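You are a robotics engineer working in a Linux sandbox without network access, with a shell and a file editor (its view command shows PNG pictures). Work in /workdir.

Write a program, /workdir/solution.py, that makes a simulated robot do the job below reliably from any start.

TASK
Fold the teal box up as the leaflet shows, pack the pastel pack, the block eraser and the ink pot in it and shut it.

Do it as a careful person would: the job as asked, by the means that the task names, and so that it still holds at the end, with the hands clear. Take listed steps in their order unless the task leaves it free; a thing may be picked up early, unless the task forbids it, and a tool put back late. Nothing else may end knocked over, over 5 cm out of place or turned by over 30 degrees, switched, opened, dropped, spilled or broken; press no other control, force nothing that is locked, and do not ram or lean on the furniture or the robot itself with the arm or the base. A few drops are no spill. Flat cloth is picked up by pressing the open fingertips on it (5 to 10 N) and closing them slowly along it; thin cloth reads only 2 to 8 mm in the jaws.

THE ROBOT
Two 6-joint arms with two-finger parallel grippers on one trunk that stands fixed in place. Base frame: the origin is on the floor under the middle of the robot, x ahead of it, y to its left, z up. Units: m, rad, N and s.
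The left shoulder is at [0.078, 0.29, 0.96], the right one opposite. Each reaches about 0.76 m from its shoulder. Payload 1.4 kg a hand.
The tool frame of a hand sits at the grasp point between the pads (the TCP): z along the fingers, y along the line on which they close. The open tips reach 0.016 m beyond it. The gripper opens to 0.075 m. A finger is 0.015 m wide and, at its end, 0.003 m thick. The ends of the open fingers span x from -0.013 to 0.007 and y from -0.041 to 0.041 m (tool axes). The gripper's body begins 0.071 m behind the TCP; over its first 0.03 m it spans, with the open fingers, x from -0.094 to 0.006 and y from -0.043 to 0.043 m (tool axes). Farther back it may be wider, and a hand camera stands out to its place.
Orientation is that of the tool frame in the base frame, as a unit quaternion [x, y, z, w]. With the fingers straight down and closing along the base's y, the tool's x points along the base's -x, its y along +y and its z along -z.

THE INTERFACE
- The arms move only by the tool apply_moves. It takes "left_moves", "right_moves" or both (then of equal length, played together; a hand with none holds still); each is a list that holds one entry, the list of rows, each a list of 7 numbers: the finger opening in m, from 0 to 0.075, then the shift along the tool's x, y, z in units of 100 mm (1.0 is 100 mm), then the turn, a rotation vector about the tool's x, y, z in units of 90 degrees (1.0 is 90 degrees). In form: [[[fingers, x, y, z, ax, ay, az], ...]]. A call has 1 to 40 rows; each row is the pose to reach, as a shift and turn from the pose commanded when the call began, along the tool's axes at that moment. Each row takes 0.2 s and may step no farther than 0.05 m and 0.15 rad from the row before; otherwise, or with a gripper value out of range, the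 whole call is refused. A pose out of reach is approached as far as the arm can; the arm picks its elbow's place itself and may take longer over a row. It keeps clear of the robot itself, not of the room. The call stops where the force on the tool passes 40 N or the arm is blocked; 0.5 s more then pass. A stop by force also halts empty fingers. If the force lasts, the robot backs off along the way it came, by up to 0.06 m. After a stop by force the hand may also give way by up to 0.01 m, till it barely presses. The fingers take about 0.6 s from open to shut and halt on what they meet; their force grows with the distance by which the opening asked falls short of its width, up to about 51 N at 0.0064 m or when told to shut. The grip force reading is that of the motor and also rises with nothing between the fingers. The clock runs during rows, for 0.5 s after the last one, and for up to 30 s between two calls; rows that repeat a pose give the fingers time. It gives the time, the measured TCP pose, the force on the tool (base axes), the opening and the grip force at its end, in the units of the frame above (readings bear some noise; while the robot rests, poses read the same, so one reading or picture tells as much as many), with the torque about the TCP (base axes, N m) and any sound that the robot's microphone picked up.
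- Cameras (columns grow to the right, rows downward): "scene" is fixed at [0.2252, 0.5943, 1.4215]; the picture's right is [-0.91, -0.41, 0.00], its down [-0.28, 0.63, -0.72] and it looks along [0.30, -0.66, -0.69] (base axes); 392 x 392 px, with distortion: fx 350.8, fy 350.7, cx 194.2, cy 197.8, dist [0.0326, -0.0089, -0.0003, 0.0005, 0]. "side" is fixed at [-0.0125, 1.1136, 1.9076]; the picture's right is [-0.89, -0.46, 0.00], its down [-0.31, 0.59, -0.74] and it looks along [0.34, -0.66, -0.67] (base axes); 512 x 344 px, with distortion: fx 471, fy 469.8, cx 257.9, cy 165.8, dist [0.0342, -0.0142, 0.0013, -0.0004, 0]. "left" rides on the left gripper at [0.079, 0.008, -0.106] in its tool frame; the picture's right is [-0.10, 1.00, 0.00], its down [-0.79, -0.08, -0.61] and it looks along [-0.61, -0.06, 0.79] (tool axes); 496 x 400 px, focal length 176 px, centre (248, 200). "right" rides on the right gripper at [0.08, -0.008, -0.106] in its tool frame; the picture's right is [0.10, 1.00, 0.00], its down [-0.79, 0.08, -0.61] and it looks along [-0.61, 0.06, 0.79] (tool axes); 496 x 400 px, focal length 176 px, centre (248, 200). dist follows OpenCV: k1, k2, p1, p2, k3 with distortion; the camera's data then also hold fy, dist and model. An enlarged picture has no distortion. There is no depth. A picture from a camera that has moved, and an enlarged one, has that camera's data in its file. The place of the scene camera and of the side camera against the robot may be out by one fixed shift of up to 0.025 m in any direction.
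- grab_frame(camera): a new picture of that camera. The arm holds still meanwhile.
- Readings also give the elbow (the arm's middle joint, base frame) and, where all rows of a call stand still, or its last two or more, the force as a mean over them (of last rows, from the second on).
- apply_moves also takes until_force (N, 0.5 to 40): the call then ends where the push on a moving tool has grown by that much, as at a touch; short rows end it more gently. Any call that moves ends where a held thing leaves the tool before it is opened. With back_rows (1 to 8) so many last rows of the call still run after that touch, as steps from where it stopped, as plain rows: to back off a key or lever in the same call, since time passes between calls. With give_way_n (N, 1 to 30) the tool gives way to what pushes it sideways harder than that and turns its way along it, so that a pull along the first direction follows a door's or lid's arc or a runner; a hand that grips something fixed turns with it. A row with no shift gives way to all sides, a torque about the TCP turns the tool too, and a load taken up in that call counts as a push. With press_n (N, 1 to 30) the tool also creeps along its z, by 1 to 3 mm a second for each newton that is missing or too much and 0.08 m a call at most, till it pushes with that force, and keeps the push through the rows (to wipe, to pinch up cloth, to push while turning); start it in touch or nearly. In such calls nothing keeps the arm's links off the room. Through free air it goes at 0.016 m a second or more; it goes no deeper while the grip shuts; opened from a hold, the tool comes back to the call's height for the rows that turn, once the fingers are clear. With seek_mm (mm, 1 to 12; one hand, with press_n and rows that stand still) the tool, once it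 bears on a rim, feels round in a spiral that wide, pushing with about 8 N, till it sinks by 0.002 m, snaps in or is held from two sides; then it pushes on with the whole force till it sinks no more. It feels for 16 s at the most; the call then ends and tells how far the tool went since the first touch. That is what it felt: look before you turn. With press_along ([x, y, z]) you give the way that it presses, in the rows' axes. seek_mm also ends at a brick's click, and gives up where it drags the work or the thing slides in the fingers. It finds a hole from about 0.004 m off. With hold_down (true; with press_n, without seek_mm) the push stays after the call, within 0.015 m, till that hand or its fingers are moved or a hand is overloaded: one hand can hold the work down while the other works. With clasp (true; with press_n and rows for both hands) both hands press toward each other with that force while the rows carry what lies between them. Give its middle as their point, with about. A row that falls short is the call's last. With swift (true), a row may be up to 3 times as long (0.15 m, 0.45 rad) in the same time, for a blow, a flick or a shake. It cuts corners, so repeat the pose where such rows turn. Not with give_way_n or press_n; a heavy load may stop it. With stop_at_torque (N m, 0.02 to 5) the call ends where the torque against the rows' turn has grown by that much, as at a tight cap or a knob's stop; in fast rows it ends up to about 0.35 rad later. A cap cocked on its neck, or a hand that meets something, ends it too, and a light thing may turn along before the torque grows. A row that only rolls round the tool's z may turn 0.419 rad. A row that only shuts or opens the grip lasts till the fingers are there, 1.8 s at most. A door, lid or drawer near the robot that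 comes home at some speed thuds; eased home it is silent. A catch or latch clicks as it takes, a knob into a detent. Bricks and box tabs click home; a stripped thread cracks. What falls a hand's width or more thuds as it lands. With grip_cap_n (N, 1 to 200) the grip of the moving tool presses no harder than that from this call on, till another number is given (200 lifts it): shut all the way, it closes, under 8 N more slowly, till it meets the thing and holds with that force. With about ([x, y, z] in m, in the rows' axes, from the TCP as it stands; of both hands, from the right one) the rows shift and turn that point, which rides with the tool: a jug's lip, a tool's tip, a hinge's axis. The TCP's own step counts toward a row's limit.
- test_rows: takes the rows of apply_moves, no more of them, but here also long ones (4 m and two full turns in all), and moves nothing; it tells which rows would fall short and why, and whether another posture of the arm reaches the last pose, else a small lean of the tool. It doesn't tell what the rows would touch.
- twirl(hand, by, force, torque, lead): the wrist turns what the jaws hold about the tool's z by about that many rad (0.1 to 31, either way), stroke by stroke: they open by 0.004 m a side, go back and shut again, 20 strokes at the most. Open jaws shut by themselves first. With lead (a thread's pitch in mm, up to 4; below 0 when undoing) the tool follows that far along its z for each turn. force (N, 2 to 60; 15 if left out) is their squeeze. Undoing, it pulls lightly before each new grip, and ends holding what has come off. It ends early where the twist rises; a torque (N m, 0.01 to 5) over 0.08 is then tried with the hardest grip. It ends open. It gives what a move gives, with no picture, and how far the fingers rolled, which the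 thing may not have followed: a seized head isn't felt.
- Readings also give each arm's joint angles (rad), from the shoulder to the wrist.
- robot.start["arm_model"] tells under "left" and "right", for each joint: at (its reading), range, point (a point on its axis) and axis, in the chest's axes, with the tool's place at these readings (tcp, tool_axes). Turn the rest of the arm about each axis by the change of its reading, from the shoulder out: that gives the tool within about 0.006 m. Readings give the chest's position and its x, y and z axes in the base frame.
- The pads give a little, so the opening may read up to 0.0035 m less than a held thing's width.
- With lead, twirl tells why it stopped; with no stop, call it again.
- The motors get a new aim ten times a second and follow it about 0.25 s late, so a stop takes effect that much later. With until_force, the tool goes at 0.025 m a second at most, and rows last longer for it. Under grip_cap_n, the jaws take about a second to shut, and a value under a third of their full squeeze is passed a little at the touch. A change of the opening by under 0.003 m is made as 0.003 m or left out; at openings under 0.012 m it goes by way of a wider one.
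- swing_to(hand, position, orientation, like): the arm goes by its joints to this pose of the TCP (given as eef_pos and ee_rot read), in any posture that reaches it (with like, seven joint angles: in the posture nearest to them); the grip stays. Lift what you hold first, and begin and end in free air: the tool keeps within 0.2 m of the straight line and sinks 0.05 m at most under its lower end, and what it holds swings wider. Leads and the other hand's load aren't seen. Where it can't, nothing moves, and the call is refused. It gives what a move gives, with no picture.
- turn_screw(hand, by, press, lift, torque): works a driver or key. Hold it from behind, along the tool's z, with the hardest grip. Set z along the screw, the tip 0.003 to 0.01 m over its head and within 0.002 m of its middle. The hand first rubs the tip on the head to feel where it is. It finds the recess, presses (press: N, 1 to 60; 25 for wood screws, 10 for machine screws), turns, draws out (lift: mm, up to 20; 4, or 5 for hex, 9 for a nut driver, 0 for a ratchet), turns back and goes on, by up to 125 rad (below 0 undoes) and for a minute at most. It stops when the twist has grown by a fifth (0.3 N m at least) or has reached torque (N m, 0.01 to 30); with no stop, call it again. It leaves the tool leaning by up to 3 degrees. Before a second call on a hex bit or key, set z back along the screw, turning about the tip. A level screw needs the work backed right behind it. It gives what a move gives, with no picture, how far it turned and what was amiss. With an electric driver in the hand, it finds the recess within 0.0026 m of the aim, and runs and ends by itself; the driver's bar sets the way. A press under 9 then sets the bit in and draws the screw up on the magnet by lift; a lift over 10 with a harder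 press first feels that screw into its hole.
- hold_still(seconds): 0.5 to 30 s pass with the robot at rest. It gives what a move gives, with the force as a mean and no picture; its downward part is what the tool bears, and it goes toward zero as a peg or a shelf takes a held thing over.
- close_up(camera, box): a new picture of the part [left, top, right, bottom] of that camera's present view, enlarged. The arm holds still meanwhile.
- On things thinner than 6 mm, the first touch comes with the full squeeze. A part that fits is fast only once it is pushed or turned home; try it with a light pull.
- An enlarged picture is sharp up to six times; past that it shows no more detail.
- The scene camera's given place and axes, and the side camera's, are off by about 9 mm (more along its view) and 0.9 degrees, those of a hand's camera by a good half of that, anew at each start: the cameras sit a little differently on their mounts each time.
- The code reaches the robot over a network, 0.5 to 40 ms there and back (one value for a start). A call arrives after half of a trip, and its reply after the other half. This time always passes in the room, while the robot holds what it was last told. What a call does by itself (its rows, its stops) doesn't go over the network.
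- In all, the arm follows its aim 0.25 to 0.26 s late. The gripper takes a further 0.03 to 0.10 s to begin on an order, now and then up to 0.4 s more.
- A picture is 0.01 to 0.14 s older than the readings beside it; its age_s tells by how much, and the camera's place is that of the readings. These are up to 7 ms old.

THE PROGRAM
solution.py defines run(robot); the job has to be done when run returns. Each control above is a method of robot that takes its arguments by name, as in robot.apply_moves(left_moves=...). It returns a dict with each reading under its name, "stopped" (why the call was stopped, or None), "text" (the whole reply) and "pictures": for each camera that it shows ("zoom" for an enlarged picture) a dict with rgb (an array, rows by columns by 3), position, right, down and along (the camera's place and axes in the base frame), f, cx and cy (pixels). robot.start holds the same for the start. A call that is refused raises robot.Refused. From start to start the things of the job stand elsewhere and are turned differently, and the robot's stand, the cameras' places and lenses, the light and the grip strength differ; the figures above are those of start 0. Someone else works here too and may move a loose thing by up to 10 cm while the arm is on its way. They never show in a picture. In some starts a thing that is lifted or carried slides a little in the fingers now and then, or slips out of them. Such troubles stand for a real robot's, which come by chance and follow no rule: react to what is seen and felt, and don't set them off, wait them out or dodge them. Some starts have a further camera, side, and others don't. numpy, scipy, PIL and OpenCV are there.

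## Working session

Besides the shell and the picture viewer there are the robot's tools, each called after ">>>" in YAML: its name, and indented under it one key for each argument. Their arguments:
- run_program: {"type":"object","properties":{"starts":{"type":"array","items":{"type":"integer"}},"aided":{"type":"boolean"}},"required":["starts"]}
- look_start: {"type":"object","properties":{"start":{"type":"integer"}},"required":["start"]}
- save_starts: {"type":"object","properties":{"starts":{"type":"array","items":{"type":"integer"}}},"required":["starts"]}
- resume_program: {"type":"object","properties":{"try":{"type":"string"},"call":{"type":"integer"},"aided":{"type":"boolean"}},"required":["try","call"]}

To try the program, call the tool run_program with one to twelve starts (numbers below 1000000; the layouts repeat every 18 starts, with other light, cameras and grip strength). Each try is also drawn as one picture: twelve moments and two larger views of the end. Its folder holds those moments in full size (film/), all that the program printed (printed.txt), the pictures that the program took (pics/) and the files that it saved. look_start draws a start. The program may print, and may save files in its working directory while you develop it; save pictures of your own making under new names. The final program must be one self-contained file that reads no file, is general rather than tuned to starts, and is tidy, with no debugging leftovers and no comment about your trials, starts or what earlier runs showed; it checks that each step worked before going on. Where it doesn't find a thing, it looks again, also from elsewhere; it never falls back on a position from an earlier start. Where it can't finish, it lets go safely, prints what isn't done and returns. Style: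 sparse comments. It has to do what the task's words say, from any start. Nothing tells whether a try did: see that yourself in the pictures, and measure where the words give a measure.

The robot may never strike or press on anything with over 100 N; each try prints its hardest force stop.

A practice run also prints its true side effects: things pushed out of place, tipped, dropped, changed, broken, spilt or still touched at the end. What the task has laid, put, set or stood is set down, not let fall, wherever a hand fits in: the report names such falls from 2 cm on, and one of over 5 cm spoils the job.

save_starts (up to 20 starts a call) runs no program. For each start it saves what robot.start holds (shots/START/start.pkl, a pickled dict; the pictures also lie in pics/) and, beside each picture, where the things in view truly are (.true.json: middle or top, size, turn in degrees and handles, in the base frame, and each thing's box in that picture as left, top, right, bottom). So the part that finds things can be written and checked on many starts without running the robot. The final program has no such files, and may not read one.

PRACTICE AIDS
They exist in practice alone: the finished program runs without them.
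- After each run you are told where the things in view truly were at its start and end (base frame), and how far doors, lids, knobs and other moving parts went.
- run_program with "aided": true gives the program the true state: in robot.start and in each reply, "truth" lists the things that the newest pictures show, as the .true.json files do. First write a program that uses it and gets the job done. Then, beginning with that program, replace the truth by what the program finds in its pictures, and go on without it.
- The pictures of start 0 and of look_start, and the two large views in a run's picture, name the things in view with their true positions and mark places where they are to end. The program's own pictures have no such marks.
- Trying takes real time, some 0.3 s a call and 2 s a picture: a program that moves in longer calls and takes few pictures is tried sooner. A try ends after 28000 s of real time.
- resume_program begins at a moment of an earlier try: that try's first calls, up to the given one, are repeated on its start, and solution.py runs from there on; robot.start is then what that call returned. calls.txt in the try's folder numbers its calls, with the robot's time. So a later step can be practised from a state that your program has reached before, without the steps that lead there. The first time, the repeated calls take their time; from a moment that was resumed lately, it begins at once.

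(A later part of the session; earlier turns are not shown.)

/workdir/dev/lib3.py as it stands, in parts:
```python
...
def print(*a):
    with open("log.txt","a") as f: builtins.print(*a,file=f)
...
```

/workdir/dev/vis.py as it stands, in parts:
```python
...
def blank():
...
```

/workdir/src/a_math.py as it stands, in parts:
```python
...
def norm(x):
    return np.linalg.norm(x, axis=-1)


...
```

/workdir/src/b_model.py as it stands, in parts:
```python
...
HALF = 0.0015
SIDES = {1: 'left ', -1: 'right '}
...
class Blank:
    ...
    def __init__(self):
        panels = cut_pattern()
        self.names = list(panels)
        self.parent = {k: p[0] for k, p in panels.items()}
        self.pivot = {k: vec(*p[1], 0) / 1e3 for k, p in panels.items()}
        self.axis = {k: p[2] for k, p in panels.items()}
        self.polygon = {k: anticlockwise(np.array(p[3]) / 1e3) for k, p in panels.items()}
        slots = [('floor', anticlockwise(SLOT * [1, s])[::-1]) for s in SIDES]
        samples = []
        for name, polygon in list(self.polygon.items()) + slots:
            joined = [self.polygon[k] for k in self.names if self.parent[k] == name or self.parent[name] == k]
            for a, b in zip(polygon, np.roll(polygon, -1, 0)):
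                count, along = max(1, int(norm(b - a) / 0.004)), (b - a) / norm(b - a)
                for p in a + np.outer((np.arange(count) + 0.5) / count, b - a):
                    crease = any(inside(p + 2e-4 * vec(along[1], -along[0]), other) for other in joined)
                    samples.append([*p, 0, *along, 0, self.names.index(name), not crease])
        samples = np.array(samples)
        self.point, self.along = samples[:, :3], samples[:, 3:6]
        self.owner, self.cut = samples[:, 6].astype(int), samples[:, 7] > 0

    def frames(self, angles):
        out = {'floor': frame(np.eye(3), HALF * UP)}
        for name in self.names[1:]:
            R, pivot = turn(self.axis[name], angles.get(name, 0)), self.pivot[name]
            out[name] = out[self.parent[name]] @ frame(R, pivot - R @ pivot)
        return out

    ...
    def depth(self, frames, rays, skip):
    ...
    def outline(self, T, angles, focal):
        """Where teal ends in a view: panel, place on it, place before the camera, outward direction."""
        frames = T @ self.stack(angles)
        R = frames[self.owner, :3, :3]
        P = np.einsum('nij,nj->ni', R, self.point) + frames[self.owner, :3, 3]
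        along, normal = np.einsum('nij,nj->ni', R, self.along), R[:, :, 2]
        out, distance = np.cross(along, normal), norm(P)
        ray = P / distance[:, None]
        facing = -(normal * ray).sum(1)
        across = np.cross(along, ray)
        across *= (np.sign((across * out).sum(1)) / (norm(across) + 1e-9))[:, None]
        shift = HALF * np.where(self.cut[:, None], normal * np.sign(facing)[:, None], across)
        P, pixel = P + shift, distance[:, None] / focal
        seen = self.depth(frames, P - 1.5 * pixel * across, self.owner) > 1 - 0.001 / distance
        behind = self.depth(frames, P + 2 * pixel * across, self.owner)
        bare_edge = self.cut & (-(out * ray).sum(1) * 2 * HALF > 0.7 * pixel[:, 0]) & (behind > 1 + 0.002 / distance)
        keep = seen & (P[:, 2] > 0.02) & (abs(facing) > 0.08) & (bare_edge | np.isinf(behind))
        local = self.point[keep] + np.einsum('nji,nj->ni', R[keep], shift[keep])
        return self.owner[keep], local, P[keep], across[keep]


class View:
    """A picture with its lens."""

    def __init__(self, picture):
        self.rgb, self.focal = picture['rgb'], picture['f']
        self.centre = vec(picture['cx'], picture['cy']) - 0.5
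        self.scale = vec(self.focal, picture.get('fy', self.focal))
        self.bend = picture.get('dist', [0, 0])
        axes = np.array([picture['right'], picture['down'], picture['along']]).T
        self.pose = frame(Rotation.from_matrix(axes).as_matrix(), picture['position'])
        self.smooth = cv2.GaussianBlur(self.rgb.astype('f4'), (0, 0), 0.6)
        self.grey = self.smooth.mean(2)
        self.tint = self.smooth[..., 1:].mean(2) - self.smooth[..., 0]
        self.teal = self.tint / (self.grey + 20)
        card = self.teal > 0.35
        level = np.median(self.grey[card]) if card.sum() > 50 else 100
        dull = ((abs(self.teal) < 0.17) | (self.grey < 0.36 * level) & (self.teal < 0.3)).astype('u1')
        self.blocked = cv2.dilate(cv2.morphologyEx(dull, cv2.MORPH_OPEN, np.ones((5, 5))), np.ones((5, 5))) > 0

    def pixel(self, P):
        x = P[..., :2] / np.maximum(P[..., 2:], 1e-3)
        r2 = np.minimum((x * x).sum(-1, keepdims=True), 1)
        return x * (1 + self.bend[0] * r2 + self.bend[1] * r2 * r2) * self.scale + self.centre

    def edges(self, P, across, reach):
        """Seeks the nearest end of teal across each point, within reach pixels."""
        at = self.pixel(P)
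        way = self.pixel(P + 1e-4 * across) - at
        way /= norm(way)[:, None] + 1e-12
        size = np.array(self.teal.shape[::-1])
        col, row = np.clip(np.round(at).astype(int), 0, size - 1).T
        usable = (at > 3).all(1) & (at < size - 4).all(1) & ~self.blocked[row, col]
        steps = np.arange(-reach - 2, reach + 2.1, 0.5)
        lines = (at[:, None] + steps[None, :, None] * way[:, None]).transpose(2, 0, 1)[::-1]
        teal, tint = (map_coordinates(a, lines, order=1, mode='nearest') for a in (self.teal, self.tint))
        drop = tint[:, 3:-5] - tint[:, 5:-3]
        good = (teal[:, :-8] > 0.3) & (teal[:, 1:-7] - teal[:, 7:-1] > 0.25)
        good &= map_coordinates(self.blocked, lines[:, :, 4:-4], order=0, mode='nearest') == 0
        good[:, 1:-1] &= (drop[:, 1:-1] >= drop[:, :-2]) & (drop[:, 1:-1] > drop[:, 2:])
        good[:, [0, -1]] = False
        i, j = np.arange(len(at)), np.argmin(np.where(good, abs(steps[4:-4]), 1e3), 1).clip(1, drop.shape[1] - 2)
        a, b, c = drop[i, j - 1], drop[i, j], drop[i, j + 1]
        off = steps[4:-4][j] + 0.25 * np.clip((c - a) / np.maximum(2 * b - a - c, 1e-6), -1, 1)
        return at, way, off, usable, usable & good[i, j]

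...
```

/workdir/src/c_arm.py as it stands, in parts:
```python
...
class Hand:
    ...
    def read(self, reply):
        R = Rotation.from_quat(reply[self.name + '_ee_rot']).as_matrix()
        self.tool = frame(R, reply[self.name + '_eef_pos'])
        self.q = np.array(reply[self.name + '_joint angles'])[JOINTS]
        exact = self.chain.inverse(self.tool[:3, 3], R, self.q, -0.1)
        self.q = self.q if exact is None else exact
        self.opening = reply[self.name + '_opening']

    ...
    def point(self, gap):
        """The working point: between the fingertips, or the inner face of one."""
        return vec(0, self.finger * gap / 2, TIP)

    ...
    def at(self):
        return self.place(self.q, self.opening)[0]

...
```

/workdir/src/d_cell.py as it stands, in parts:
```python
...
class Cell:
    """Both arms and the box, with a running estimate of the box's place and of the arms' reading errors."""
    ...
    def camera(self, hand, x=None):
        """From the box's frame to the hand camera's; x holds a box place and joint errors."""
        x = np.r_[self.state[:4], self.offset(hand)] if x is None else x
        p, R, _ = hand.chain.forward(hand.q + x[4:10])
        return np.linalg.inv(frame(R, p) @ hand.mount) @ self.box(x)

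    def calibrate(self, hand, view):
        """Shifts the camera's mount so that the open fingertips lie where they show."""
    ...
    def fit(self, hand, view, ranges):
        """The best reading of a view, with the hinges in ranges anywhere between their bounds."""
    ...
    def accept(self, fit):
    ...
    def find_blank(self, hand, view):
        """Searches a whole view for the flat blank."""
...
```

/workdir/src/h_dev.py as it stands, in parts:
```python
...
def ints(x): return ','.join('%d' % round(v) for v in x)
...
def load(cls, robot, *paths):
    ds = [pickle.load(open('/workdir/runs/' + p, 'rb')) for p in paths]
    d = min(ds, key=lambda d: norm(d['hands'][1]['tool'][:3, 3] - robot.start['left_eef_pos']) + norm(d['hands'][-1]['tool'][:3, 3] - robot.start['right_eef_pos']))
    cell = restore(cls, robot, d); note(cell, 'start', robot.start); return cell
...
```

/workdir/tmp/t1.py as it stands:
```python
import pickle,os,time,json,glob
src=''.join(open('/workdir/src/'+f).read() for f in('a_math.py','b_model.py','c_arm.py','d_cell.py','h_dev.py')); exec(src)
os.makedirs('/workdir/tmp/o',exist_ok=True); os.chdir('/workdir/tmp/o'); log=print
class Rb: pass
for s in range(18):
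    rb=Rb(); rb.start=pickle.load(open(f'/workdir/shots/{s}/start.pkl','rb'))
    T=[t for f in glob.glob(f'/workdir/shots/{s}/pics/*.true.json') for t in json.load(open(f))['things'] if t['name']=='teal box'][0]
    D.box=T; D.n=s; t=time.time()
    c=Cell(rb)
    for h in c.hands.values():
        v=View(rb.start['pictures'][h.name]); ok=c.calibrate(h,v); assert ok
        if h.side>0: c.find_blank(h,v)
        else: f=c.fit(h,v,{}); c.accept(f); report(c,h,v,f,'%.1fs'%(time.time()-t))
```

```bash
cd /workdir; cat src/e_job.py src/h_dev.py; cat dev/b.sh dev/show.sh; cat dev/x2.py
```

```text
# ---------------------------------------------------------------- the job


class Job(Cell):

    def begin(self):
        views = {hand: View(self.robot.start['pictures'][hand.name]) for hand in self.hands.values()}
        for hand, view in views.items():
            self.calibrate(hand, view)
        left, right = views
        if not self.find_blank(left, views[left]):
            raise Trouble('the blank was not found')
        self.accept(self.fit(right, views[right], {}))
        for hand in views:
            self.anchor(hand, hand.parked())

    @property
    def ahead(self):
        """1 where the lid points away from the robot, else -1."""
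        return 1 if np.cos(self.state[3]) > 0 else -1

    def facing(self, pitch=0, yaw=0):
        """Fingers down and square to the box, then rolled by yaw and tipped away from the robot by pitch."""
        return turn(V, -pitch * self.ahead) @ turn(UP, yaw + 90 * (1 - self.ahead)) @ DOWN

    def hold(self, hand, spot, away, push):
        """Presses the box down at a spot with shut fingertips, leaning out of the other hand's way."""
        hand.finger = 0
        options = (turn(np.cross(UP, away), 22) @ self.facing(pitch) for pitch in range(0, 50, 5))
        R = next((R for R in options if hand.reaches([(spot, R), (spot + 0.06 * UP, R)], margin=0.2)), None)
        if R is None:
            raise Trouble(f'the {hand.name} hand does not reach')
        hand.go(*hand.route(spot + 0.025 * UP, R, 0))
        hand.settle(0.003)
        self.look(hand)
        hand.go(dict(p=spot, R=R, pace=0.012), dict(push=push * UP), dict(push=push))
        say('hold', hand)  #D

    def swing(self, hand, R, pivot, axis, out, course, thrust=0):
        """Leads a fingertip round a hinge through (angle, radius, force); with thrust it bears on a panel's edge."""
        def polar(p):
            arm = p - pivot
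            return wrap(bearing(arm @ out, arm @ np.cross(axis, out)) - 90) + 90, norm(np.cross(arm, axis))

        edge = polar(hand.at)[1]
        for i, (to, radius, force) in enumerate(course):
            for _ in range(4):
                bias = hand.catch_up(turn(axis, polar(hand.at)[0]) @ out if thrust else None)
                (first, inner), before, stops = polar(hand.goal[0]), hand.push, []
                count = int(abs(to - first) / 4) + 1
                for t in np.arange(1, count + 1) / count:
                    e = turn(axis, first + t * (to - first)) @ out
                    push = force * np.cross(axis, e) - thrust * e
                    stops.append(dict(p=pivot + e * (edge if thrust else inner + t * (radius - inner)), R=R,
                                      bias=bias, push=push if i and not thrust else before + t * (push - before)))
                hand.go(*stops)
                angle, r = polar(hand.at)
                say('swing %.0f: %.0f r%.0f' % (to, angle, r * 1e3), hand) if D.verbose else 0  #D
                if thrust and (abs(r - edge) > 0.005 or angle > to + 20):
                    return False
                if angle > to - (2 if i == len(course) - 1 and not thrust else 7):
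                    break
        return True

    def fold_side(self, s):
        name, out, axis = SIDES[s] + 'side', s * V, s * U
        worker, holder = self.hands[s * self.ahead], self.hands[-s * self.ahead]
        pivot = vec(0, s * 0.1015, HALF)
        worker.park()
        self.hold(holder, vec(0, -s * 0.04, 2 * HALF), -out, 5 * out - 22 * UP)

        def lean(degrees):
            worker.finger = worker.side
            places = [pivot + vec(0, s * v, w) for v, w in ((0.06, 0), (0.06, 0.06), (-0.03, 0.02), (0, 0.06))]
            options = (turn(axis, -degrees) @ self.facing(pitch) for pitch in range(0, 50, 5))
            return next(R for R in options if worker.reaches([(p, R) for p in places], 0.04, 0.2))

        for _ in range(6):
            if self.angles.get(name, 0) < 7:
                R, edge = lean(10), pivot + 0.0435 * out - HALF * UP
                worker.go(*worker.route(edge + 0.01 * out + 0.02 * UP, R, 0.04, worker.side))
                worker.settle()
                self.look(worker)
                worker.go(dict(p=edge + 0.008 * out, R=R, pace=0.01), dict(push=-5 * UP, rows=2),
                          dict(p=edge - 0.004 * out, pace=0.004), dict(push=-5 * UP - 11 * out, rows=3),
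                          dict(push=-11 * out))
                self.swing(worker, R, pivot, axis, out, [(10, 0, 3.5), (22, 0, 5), (34, 0, 4), (44, 0, 4)], 11)
                worker.go(dict(push=ZERO), dict(EASE, p=pivot + 0.05 * out + 0.055 * UP, pace=0.01))
                self.look(holder, {name: (0, 70)})
                continue
            R, start = lean(20), max(0, self.angles[name] - 35)
            worker.go(*worker.route(pivot + 0.06 * out + 0.04 * UP, R, 0.04, worker.side),
                      dict(p=pivot + turn(axis, start) @ out * 0.056, push=-2 * UP * (start == 0), pace=0.015),
                      dict(p=pivot + turn(axis, start) @ out * 0.036, pace=0.006), dict(push=-2.5 * out))
            say('under', worker)  #D
            course = [(35, 0.034, 2), (75, 0.032, 2.5), (110, 0.032, 2.5), (125, 0.032, 2.5), (131, 0.032, 2.5)]
            self.swing(worker, R, pivot, axis, out, [c for c in course if c[0] > start + 15])
            self.call('hold_still', seconds=12)
            worker.go(EASE, dict(p=pivot + 0.02 * out + 0.055 * UP, pace=0.01))
            self.look(holder, {name: (0, 100)})
            if self.angles[name] > 72:
                return
        raise Trouble(f'the {name} is not folded up')

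    def grasp(self, name, spot, along, flip, tilt, angles):
        """The pose of fingertips that reach along a panel to a spot on it, one on each face."""
        T = self.blank.frames({**self.angles, **angles})[name]
        y, z = flip * T[:3, 2], T[:3, :3] @ along
        return apply(T, spot), np.c_[np.cross(y, z), y, z] @ turn(V, tilt)

    def straddle(self, hand, pose, gap, depth=0.03):
        """Brings the open fingers over a panel's edge. pose() gives their place from the newest estimate."""
        p, R = pose()
        hand.go(*hand.route(p - depth * R[:, 2], R, gap))
        hand.settle()
        self.look(hand)
        p, R = pose()
        hand.go(dict(p=p - depth * R[:, 2], R=R), dict(p=p, pace=0.012))
        hand.settle()

    def withdraw(self, hand, gap=0.025, depth=0.035):
        p, R = hand.goal
        hand.go(dict(EASE, gap=gap, grip=None, rows=3), dict(p=p - depth * R[:, 2], pace=0.015))

    def shift(self, s, x, y, yaw):
        """Takes the box by a raised side and slides it to a place in the base frame."""
        name = SIDES[s] + 'side'
        T = np.linalg.inv(self.box()) @ self.box(vec(x, y, self.state[2], np.radians(yaw)))

        def plans():
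            for tilt, hand, flip in itertools.product((0, 12, 24, 36), (self.hands[s * self.ahead], ), SIDES):
                hand.finger = 0
                p, R = self.grasp(name, vec(0, s * 0.127, 0), -s * V, flip, tilt, {})
                if hand.reaches([(p + 0.06 * UP, R), (p, R), (apply(T, p), T[:3, :3] @ R)], margin=0.15):
                    yield hand, flip, tilt

        hand, flip, tilt = next(plans())
        self.hands[-hand.side].park()
        self.straddle(hand, lambda: self.grasp(name, vec(0, s * 0.127, 0), -s * V, flip, tilt, {}), 0.03)
        hand.go(dict(gap=0.003, grip=0, rows=3))
        before = frame(*hand.place(hand.q, 0)[1::-1])
        T = np.linalg.inv(self.box()) @ self.box(vec(x, y, self.state[2], np.radians(yaw))) @ before
        hand.go(dict(p=T[:3, 3] + 0.002 * UP, R=T[:3, :3], pace=0.015))
        hand.settle()
        T = self.box() @ frame(*hand.place(hand.q, 0)[1::-1]) @ np.linalg.inv(before)
        self.state[[0, 1, 3]] = *T[:2, 3], np.radians(bearing(*T[:2, 0]))
        self.unsettle(0.005, 2)
        self.withdraw(hand)
        self.look(hand, {name: (60, 100)})

    def fold_ear(self, s, e):
        side, name = SIDES[s] + 'side', SIDES[s] + ('front ear' if e < 0 else 'back ear')
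        worker, holder = self.hands[s * self.ahead], self.hands[-s * self.ahead]
        for _ in range(5):
            now = self.angles.get(name, 0)
            if now > 76:
                return
            worker.finger = 0

            def pose(angle, slope, flip, tilt):
                return self.grasp(name, vec(e * 0.09, s * 0.129, 0), -s * V, flip, tilt, {side: slope, name: angle})

            def plans():
                for last, slope, tilt in itertools.product((152, 125, 100, 75, 55), (80, 68), (0, 12, -12)):
                    for lead, flip in itertools.product((0, 20, 40), SIDES):
                        course = np.linspace(now + lead, last, 7)
                        if last > now * 1.8 + 15 and worker.reaches(pose(a, slope, flip, tilt) for a in course[::-1]):
                            yield course, (slope, flip, tilt)

            course, way = next(plans())
            log('plan', name, ints(course[[0, -1]]), way)  #D
            self.straddle(worker, lambda: (pose(now, self.angles[side], *way[1:])[0], pose(course[0], *way)[1]), 0.04)
            say('in', worker)  #D
            stops = [dict(zip('pR', pose(a, *way)), gap=0.004, pace=0.008) for a in course]
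            worker.go(dict(stops[0], rows=5), *stops[1:])
            worker.go(dict(bias=worker.catch_up()))
            say('rolled', worker)  #D
            self.call('hold_still', seconds=8 if course[-1] > 140 else 1)
            worker.go(*(dict(zip('pR', pose(a, *way)), pace=0.01)
                        for a in np.linspace(course[-1], max(course[0], 0.56 * course[-1]), 4)[1:]))
            self.withdraw(worker)
            self.look(worker, {side: (60, 95), name: (0, 120)})
        raise Trouble(f'the {name} is not folded in')

    def fold_ears(self, s):
        self.hands[s * self.ahead].park()
        self.hold(self.hands[-s * self.ahead], vec(-0.02, -s * 0.055, 2 * HALF), -s * V, -12 * UP)
        for e in SIDES:
            self.fold_ear(s, e)


import pickle, time
np.set_printoptions(precision=3, suppress=True, linewidth=200)
class D: n = 0; ang = {}; said = {}; things = {}; box = None; t = 0; keep = True; verbose = False
def log(*a):
    with open('log.txt', 'a') as f: print(*a, file=f)
NAMES = {'front wall': 'front', 'wall top': 'top', 'inner wall': 'inner', 'back wall': 'back', 'lid flap': 'flap', 'left lid wing': 'left wing', 'right lid wing': 'right wing'}
def short(k): return ''.join(w[0] for w in k.split()).upper() if ' ' in k else k
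def ints(x): return ','.join('%d' % round(v) for v in x)
def mm(x): return ints(np.array(x) * 1e3)
KNOWN = ('t:', 'left_', 'right_', 'chest', 'left joints', 'right joints', 'truth', 'stops so')
def note(cell, control, r):
    D.n += control != 'start'; D.t = r.get('t', D.t)
    for t in r.get('truth', []):
        n = t['name']; D.things[n] = t
        if n == 'teal box': D.box = t
        elif 'now' in t: D.ang[NAMES.get(n[9:], n[9:])] = t['now']
    if control in ('apply_moves', 'hold_still', 'swing_to'):
        for l in r['text'].split('\n'):
            if l.strip() and not l.startswith(KNOWN): log('   >>', D.n, l[:220])
def changes():
    out = []
    if D.box:
        b = (*D.box['centre'][:2], wrap(D.box['yaw'] + 90), D.box['tilt'])
        o = D.said.get('box')
        if o is None or (abs(np.subtract(b, o)) > [0.0015, 0.0015, 0.5, 0.5]).any(): out.append('box %.3f %.3f %.0f t%.0f' % b); D.said['box'] = b
    for k, a in D.ang.items():
        if abs(a - D.said.get(k, 0)) > 1: out.append('%s %.0f' % (short(k), a)); D.said[k] = a
    return ' '.join(out)
def say(tag, *hands):
    log(D.n, tag, ' '.join('%s@%s e%s f%s g%.0f' % (h.name[0], mm(h.at), mm(h.at - h.goal[0]), ints(h.feel()), h.opening * 1e3) for h in hands), '|', changes())
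def seen(cell, hand, view, ranges):
    if D.keep: pickle.dump(dict(state=snapshot(cell), hand=hand.side, ranges=ranges, rgb=view.rgb, f=view.focal, c=view.centre, truth=dict(D.ang)), open('look_%03d.pkl' % D.n, 'wb'))
def overlay(cell, hand, view, fit, k=2):
    im = cv2.resize(view.rgb[..., ::-1].copy(), None, fx=k, fy=k, interpolation=cv2.INTER_CUBIC)
    _, _, P, W = cell.blank.outline(cell.camera(hand, fit['x']), fit['angles'], view.focal); u, n, off, usable, found = view.edges(P, W, 3)
    for p, a, b, o in zip(u, usable, found, off):
        if abs(p).max() < 2000: cv2.circle(im, tuple(np.round(((p + 0.5) * k - 0.5) * 16).astype(int).tolist()), 20, (0, 255, 255) if b and abs(o) < 1.5 else (0, 0, 255) if a else (255, 0, 255), -1, cv2.LINE_AA, 4)
    return im
def report(cell, hand, view, fit, *more):
    cv2.imwrite('fit_%03d.jpg' % D.n, overlay(cell, hand, view, fit))
    bad = ['%s %.0f(%.0f)' % (short(k), a, D.ang.get(k, np.nan)) for k, a in fit['angles'].items() if not abs(a - D.ang.get(k, -99)) < 2.5]
    log(D.n, 'look', hand.name[0], fit['hits'], '%.2f' % fit['share'], *bad, *more, '|', changes())
def snapshot(cell):
    return dict(cell={k: v for k, v in vars(cell).items() if k not in ('robot', 'hands', 'blank')}, hands={s: {k: v for k, v in vars(h).items() if k != 'cell'} | {'chain': vars(h.chain)} for s, h in cell.hands.items()}, D=dict(n=D.n, ang=D.ang))
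def mark(cell, tag):
    pickle.dump(snapshot(cell), open('state_%s.pkl' % tag, 'wb')); log('MARK', tag, D.n, 't%.0f' % D.t, {short(k): round(v) for k, v in D.ang.items() if abs(v) > 1})
def restore(cls, robot, d):
    cell = cls.__new__(cls); vars(cell).update(d['cell']); cell.robot, cell.blank, cell.hands = robot, Blank(), {}
    for s, v in d['hands'].items():
        h = cell.hands[s] = Hand.__new__(Hand); vars(h).update(v); h.cell = cell; h.chain = Chain.__new__(Chain); vars(h.chain).update(v['chain'])
    for h in cell.hands.values(): h.looked_from = np.resize(np.r_[h.looked_from, ZERO], 9)
    D.n = d['D']['n']; D.ang = dict(d['D']['ang'])
    return cell
def load(cls, robot, *paths):
    ds = [pickle.load(open('/workdir/runs/' + p, 'rb')) for p in paths]
    d = min(ds, key=lambda d: norm(d['hands'][1]['tool'][:3, 3] - robot.start['left_eef_pos']) + norm(d['hands'][-1]['tool'][:3, 3] - robot.start['right_eef_pos']))
    cell = restore(cls, robot, d); note(cell, 'start', robot.start); return cell
def guarded(main):
    def run(robot):
        try: main(robot)
        except Trouble as e: log('TROUBLE', e, D.n, changes())
        except Exception:
            import traceback; log(traceback.format_exc()[-900:])
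    return run
#!/bin/bash
# b.sh experiment.py : dev build
cd /workdir && cat src/a_math.py src/b_model.py src/c_arm.py src/d_cell.py src/e_*.py src/h_dev.py $1 > solution.py && echo "run = guarded(main)" >> solution.py && python3 -c "import solution" && echo built
#!/bin/bash
for d in /workdir/runs/$1_start*; do echo "== $d"; cat $d/log.txt; done
def main(robot):
    j = load(Job, robot, '025_start0/state_sides.pkl', '025_start17/state_sides.pkl')
    j.shift(1, 0.375, 0.11, 0)
    mark(j, 'shift')
    j.fold_ears(-1)
    j.fold_ears(1)
    mark(j, 'ears')
```

```bash
cd /workdir && python3 - <<'EOF'
import re
p='src/b_model.py'; s=open(p).read()
old=s[s.index("                    samples.append([*p, 0, *along"):s.index("    def frames(self")]
new='''                    samples += [[*p, 0, *along, 0, self.names.index(name), face] for face in ([0] if crease else SIDES)]
        samples = np.array(samples)
        self.point, self.along = samples[:, :3], samples[:, 3:6]
        self.owner, self.face = samples[:, 6].astype(int), samples[:, 7]

'''
s=s.replace(old,new)
old=s[s.index("        ray = P / distance[:, None]\n"):s.index("class View:")]
new='''        ray, pixel = P / distance[:, None], distance[:, None] / focal
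        facing, cut = -(normal * ray).sum(1), self.face != 0
        own = np.where(cut, facing * self.face, abs(facing)) > 0.08
        bare = cut & (-(out * ray).sum(1) * 2 * HALF > 0.7 * pixel[:, 0])
        normal = normal * self.face[:, None]
        across = np.cross(along, ray)
        across *= (np.sign((across * np.where(bare[:, None], -normal, out)).sum(1)) / (norm(across) + 1e-9))[:, None]
        shift = HALF * np.where(cut[:, None], normal, across)
        P = P + shift
        inner, outer = ((self.depth(frames, P + k * pixel * across, self.owner) - 1) * distance for k in (-1.5, 2))
        bare &= outer > 0.002
        keep = (P[:, 2] > 0.02) & np.where(own, (inner > -0.001) & (bare | np.isinf(outer)),
                                           bare & (inner > 0.002) & np.isfinite(inner))
        local = self.point[keep] + np.einsum('nji,nj->ni', R[keep], shift[keep])
        return self.owner[keep], local, P[keep], across[keep]


'''
s=s.replace(old,new)
open(p,'w').write(s)
EOF
cat tmp/refit.py; dev/b.sh dev/x2.py; ls runs/026_start0/*.pkl runs/026_start17/*.pkl; dev/show.sh 026
```

```text
# re-fit saved looks: re.py runs/024_start17/look_006.pkl ...
import sys,pickle,os,time
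exec(''.join(open('/workdir/src/'+f).read() for f in('a_math.py','b_model.py','c_arm.py','d_cell.py','h_dev.py')))
fs=[os.path.abspath(f) for f in sys.argv[1:]]; os.chdir('/workdir/tmp/o'); log=print
for f in fs:
    d=pickle.load(open(f,'rb')); c=restore(Cell,None,d['state']); D.ang=d['truth']; D.said=dict(D.ang)
    if not hasattr(c,'leeway'): c.leeway={k:3 for k in c.angles}
    v=View(dict(rgb=d['rgb'],f=d['f'],cx=d['c'][0]+.5,cy=d['c'][1]+.5,right=U,down=V,along=UP,position=ZERO)); h=c.hands[d['hand']]
    t=time.time(); fit=c.fit(h,v,d['ranges'] or {}); report(c,h,v,fit,'%.1fs'%(time.time()-t))
built
runs/026_start0/look_069.pkl
runs/026_start0/look_074.pkl
runs/026_start0/look_078.pkl
runs/026_start0/look_083.pkl
runs/026_start0/look_090.pkl
runs/026_start0/look_094.pkl
runs/026_start0/look_104.pkl
runs/026_start0/look_107.pkl
runs/026_start0/look_114.pkl
runs/026_start0/look_118.pkl
runs/026_start0/look_122.pkl
runs/026_start0/look_129.pkl
runs/026_start0/look_133.pkl
runs/026_start0/look_140.pkl
runs/026_start0/state_shift.pkl
== /workdir/runs/026_start0
69 look l 168 0.84 | box 0.411 0.104 5 t0 LFE -1 RFE -1 LS 80 RS 80 LBE -1 RBE -1
74 look l 194 0.77 | box 0.370 0.113 3 t0
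MARK shift 74 t134 {'LFE': -1, 'RFE': -1, 'LS': 80, 'RS': 80, 'LBE': -1, 'RBE': -1}
78 look l 203 0.93 | 
79 hold l@-24,57,0 e-4,2,-3 f0,0,-10 g0 | 
plan right back ear 0,152 (80, 1, 0)
83 look r 92 0.70 | 
84 in r@91,-104,28 e1,1,0 f0,0,0 g40 | 
86 rolled r@36,-94,27 e2,-2,-4 f-1,0,3 g4 | RS 78 RBE 149
90 look r 163 0.85 RS 63(80) RBE 23(86) | RS 80 RBE 86
plan right back ear 23,152 (80, 1, 0)
94 look r 120 0.85 RS 65(80) RBE 23(86) | 
98 in r@89,-102,36 e2,0,4 f-1,0,-1 g41 | 
100 rolled r@37,-90,33 e3,3,2 f-1,0,1 g3 | RS 71 RBE 150
104 look r 165 0.89 | RS 70 RBE 91
plan right front ear 20,152 (80, -1, 0)
107 look r 59 0.69 | RBE 89
108 in r@-89,-113,26 e1,-1,-1 f0,0,1 g39 | 
110 rolled r@-37,-93,30 e-2,0,-1 f1,0,0 g4 | RFE 148 RS 79
114 look r 161 0.82 | RFE 89
118 look r 153 0.91 | 
119 hold r@-22,-59,-1 e-2,-4,-4 f0,0,-11 g0 | 
plan left back ear 0,125 (80, -1, 0)
122 look l 144 0.88 | 
123 in l@88,106,28 e-2,0,0 f0,0,-1 g40 | 
125 rolled l@46,84,32 e2,2,0 f-1,-1,1 g4 | LS 76 LBE 122
129 look l 263 0.84 LBE 44(66) | LBE 66
plan left back ear 84,152 (80, 1, 0)
133 look l 138 0.80 LBE 43(66) | 
134 in l@82,90,34 e0,1,1 f0,0,0 g40 | 
136 rolled l@37,91,32 e3,-2,1 f0,0,0 g5 | box 0.374 0.113 1 t0 LBE 148
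140 look l 161 0.82 LBE 82(87) | box 0.371 0.114 2 t0 LBE 87
plan left front ear 40,152 (80, 1, 0)
TROUBLE the left hand does not reach 140 ls: cannot access 'runs/026_start17/*.pkl': No such file or directory
```

```bash
cd /workdir && python3 tmp/refit.py runs/026_start0/look_*.pkl; python3 tmp/t1.py 2>&1 | tail -40
```

```text
69 look l 213 0.83 0.9s | 
74 look l 230 0.76 1.0s | 
78 look l 203 0.93 0.1s | 
83 look r 119 0.86 1.0s | 
90 look r 253 0.76 0.5s | 
94 look r 122 0.70 RS 66(80) RBE 23(86) 1.0s | 
104 look r 222 0.87 RBE 95(91) 1.3s | 
107 look r 59 0.69 1.0s | 
114 look r 208 0.83 1.4s | 
118 look r 167 0.90 0.1s | 
122 look l 163 0.81 1.2s | 
129 look l 326 0.85 1.6s | 
133 look l 138 0.75 LBE 43(66) 1.2s | 
140 look l 195 0.83 1.4s | 
0 look l 355 0.98 | box 0.411 0.104 5 t0
0 look r 298 0.96 1.3s | 
1 look l 284 0.86 | box 0.458 0.070 -8 t0
1 look r 282 0.88 2.0s | 
2 look l 275 0.75 | box 0.408 0.099 29 t0
2 look r 273 0.95 2.0s | 
3 look l 297 0.90 | box 0.388 0.128 -33 t0
3 look r 286 0.90 1.4s | 
4 look l 277 0.93 | box 0.500 0.120 16 t0
4 look r 205 0.88 2.0s | 
5 look l 302 0.88 | box 0.379 0.108 6 t0
5 look r 158 0.79 2.3s | 
6 look l 290 0.93 | box 0.417 0.035 31 t0
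6 look r 293 0.96 1.3s | 
7 look l 340 0.94 | box 0.362 0.113 -25 t0
7 look r 223 0.92 1.3s | 
8 look l 316 0.94 | box 0.493 0.110 -161 t0
8 look r 275 0.93 1.3s | 
9 look l 251 0.87 | box 0.346 -0.006 -14 t0
9 look r 209 0.92 2.2s | 
10 look l 337 0.96 | box 0.465 0.128 10 t0
10 look r 220 0.87 2.0s | 
11 look l 254 0.85 | box 0.314 0.078 2 t0
11 look r 195 0.84 2.8s | 
12 look l 186 0.58 | box 0.433 0.058 177 t0
12 look r 222 0.67 2.8s | 
13 look l 340 0.93 | box 0.392 0.167 -18 t0
13 look r 228 0.64 2.0s | 
14 look l 299 0.98 | box 0.446 0.194 30 t0
14 look r 234 0.89 1.2s | 
15 look l 316 0.97 | box 0.399 0.130 10 t0
15 look r 248 0.93 1.4s | 
16 look l 241 0.97 | box 0.284 0.128 7 t0
16 look r 245 0.93 1.3s | 
17 look l 346 0.96 | box 0.391 0.117 13 t0
17 look r 281 0.95 1.3s | 
```

```bash
cd /workdir && cat tmp/t1.py; ls tmp/o | head -50
```

```text
import pickle,os,time,json,glob
src=''.join(open('/workdir/src/'+f).read() for f in('a_math.py','b_model.py','c_arm.py','d_cell.py','h_dev.py')); exec(src)
os.makedirs('/workdir/tmp/o',exist_ok=True); os.chdir('/workdir/tmp/o'); log=print
class Rb: pass
for s in range(18):
    rb=Rb(); rb.start=pickle.load(open(f'/workdir/shots/{s}/start.pkl','rb'))
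    T=[t for f in glob.glob(f'/workdir/shots/{s}/pics/*.true.json') for t in json.load(open(f))['things'] if t['name']=='teal box'][0]
    D.box=T; D.n=s; t=time.time()
    c=Cell(rb)
    for h in c.hands.values():
        v=View(rb.start['pictures'][h.name]); ok=c.calibrate(h,v); assert ok
        if h.side>0: c.find_blank(h,v)
        else: f=c.fit(h,v,{}); c.accept(f); report(c,h,v,f,'%.1fs'%(time.time()-t))
fit_000.jpg
fit_001.jpg
fit_002.jpg
fit_003.jpg
fit_004.jpg
fit_005.jpg
fit_006.jpg
fit_007.jpg
fit_008.jpg
fit_009.jpg
fit_010.jpg
fit_011.jpg
fit_012.jpg
fit_013.jpg
fit_014.jpg
fit_015.jpg
fit_016.jpg
fit_017.jpg
fit_022.jpg
fit_026.jpg
fit_028.jpg
fit_044.jpg
fit_052.jpg
fit_056.jpg
fit_060.jpg
fit_069.jpg
fit_074.jpg
fit_078.jpg
fit_083.jpg
fit_090.jpg
fit_094.jpg
fit_104.jpg
fit_107.jpg
fit_114.jpg
fit_118.jpg
fit_122.jpg
fit_129.jpg
fit_133.jpg
fit_140.jpg
```

View /workdir/tmp/o/fit_012.jpg

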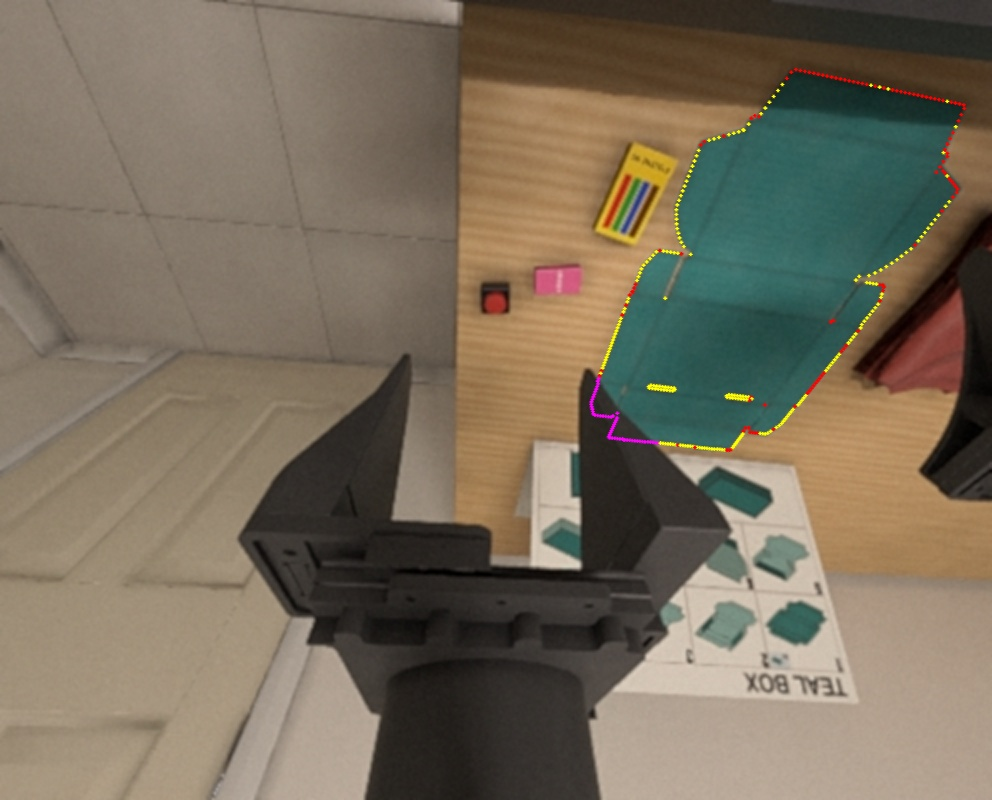

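```bash
cd /workdir && cat > tmp/t2.py <<'EOF'
import pickle,os,time,json,glob
src=''.join(open('/workdir/src/'+f).read() for f in('a_math.py','b_model.py','c_arm.py','d_cell.py','h_dev.py')); exec(src)
os.chdir('/workdir/tmp/o'); log=lambda *a:0
class Rb: pass
for s in (0,2,5,11,12,13):
    rb=Rb(); rb.start=pickle.load(open(f'/workdir/shots/{s}/start.pkl','rb'))
    c=Cell(rb)
    for h in c.hands.values():
        v=View(rb.start['pictures'][h.name]); ok=c.calibrate(h,v)
        if h.side>0: c.find_blank(h,v)
        f=c.fit(h,v,{}); c.accept(f)
        _,_,P,W=c.blank.outline(c.camera(h),{},v.focal); at,way,off,us,fo=v.edges(P,W,3)
        steps=np.arange(-5,5.1,1); lines=(at[:,None]+steps[None,:,None]*way[:,None]).transpose(2,0,1)[::-1]
        t=map_coordinates(v.teal,lines,order=1,mode='nearest')
        print(s,h.name[0],'card %.2f'%np.median(v.teal[v.teal>.25]),'found',ints(np.median(t[fo],0)*100),' missed',(us&~fo).sum(),ints(np.median(t[us&~fo],0)*100))
EOF
python3 tmp/t2.py
```

```text
0 l card 0.52 found 53,52,51,47,33,8,-11,-21,-24,-25,-25  missed 7 31,29,28,25,18,4,-12,-21,-23,-25,-25
0 r card 0.51 found 52,52,50,45,30,6,-12,-22,-25,-26,-26  missed 11 28,25,23,16,10,-5,-15,-20,-23,-23,-23
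2 l card 0.42 found 43,42,40,34,17,-5,-22,-32,-37,-38,-38  missed 98 39,38,36,28,13,-8,-21,-31,-36,-38,-38
2 r card 0.47 found 48,47,46,40,24,1,-17,-26,-30,-31,-31  missed 14 34,32,29,22,4,-13,-21,-27,-31,-31,-30
5 l card 0.43 found 43,42,41,35,20,-5,-24,-35,-39,-39,-39  missed 34 40,40,37,29,15,-5,-21,-30,-37,-38,-36
5 r card 0.46 found 46,45,44,38,23,0,-18,-28,-33,-34,-34  missed 37 30,32,30,19,9,-8,-21,-29,-33,-33,-34
11 l card 0.44 found 44,44,42,36,20,-4,-22,-32,-37,-38,-38  missed 39 35,31,23,18,2,-14,-19,-19,-19,-20,-31
11 r card 0.45 found 45,44,42,35,19,-2,-19,-28,-33,-34,-35  missed 37 41,40,37,28,12,-5,-20,-28,-33,-34,-36
12 l card 0.41 found 43,41,39,32,17,-4,-21,-32,-34,-31,-25  missed 129 37,36,33,26,14,-5,-22,-35,-40,-42,-41
12 r card 0.42 found 44,43,41,33,17,-3,-21,-31,-35,-37,-37  missed 111 39,38,36,29,13,-7,-23,-33,-38,-39,-39
13 l card 0.48 found 48,47,45,39,24,2,-16,-26,-31,-31,-31  missed 15 38,35,30,23,15,1,-14,-23,-28,-30,-29
13 r card 0.43 found 43,42,40,33,17,-4,-21,-32,-36,-37,-38  missed 115 38,37,34,28,13,-4,-19,-28,-35,-37,-37
```

```bash
cd /workdir && python3 - <<'EOF'
p='src/b_model.py'; s=open(p).read()
s=s.replace("""        card = self.teal > 0.35
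        level = np.median(self.grey[card]) if card.sum() > 50 else 100
""","""        card = self.teal > 0.3
        level, hue = np.median([self.grey[card], self.teal[card]], 1) if card.sum() > 50 else (100, 0.5)
        self.teal += 0.5 * (0.5 - hue)
""").replace("(teal[:, :-8] > 0.3)","(teal[:, :-8] > 0.25)")
open(p,'w').write(s)
EOF
python3 tmp/refit.py runs/026_start0/look_*.pkl; python3 tmp/t1.py 2>&1 | awk '{printf "%s %s %s %s; ", $1,$3,$4,$5}'
```

```text
69 look l 214 0.83 0.8s | 
74 look l 230 0.78 0.9s | 
78 look l 205 0.93 0.1s | 
83 look r 122 0.83 0.9s | 
90 look r 285 0.87 0.4s | 
94 look r 156 0.82 RS 65(80) RBE 23(86) 0.9s | 
104 look r 221 0.87 RBE 95(91) 1.2s | 
107 look r 66 0.70 0.9s | 
114 look r 226 0.90 0.4s | 
118 look r 171 0.91 0.1s | 
122 look l 164 0.82 1.0s | 
129 look l 325 0.85 1.3s | 
133 look l 145 0.75 LBE 43(66) 1.0s | 
140 look l 196 0.83 1.3s | 
0 l 356 0.98; 0 r 302 0.96; 1 l 322 0.97; 1 r 309 0.96; 2 l 337 0.96; 2 r 279 0.97; 3 l 300 0.94; 3 r 297 0.93; 4 l 284 0.97; 4 r 218 0.96; 5 l 267 0.91; 5 r 166 0.83; 6 l 291 0.94; 6 r 296 0.97; 7 l 343 0.95; 7 r 224 0.92; 8 l 322 0.96; 8 r 277 0.93; 9 l 252 0.88; 9 r 207 0.93; 10 l 338 0.97; 10 r 221 0.88; 11 l 268 0.95; 11 r 227 0.97; 12 l 276 0.86; 12 r 304 0.92; 13 l 350 0.96; 13 r 305 0.92; 14 l 299 0.98; 14 r 249 0.94; 15 l 318 0.98; 15 r 252 0.95; 16 l 240 0.97; 16 r 252 0.97; 17 l 349 0.97; 17 r 283 0.96; 
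```

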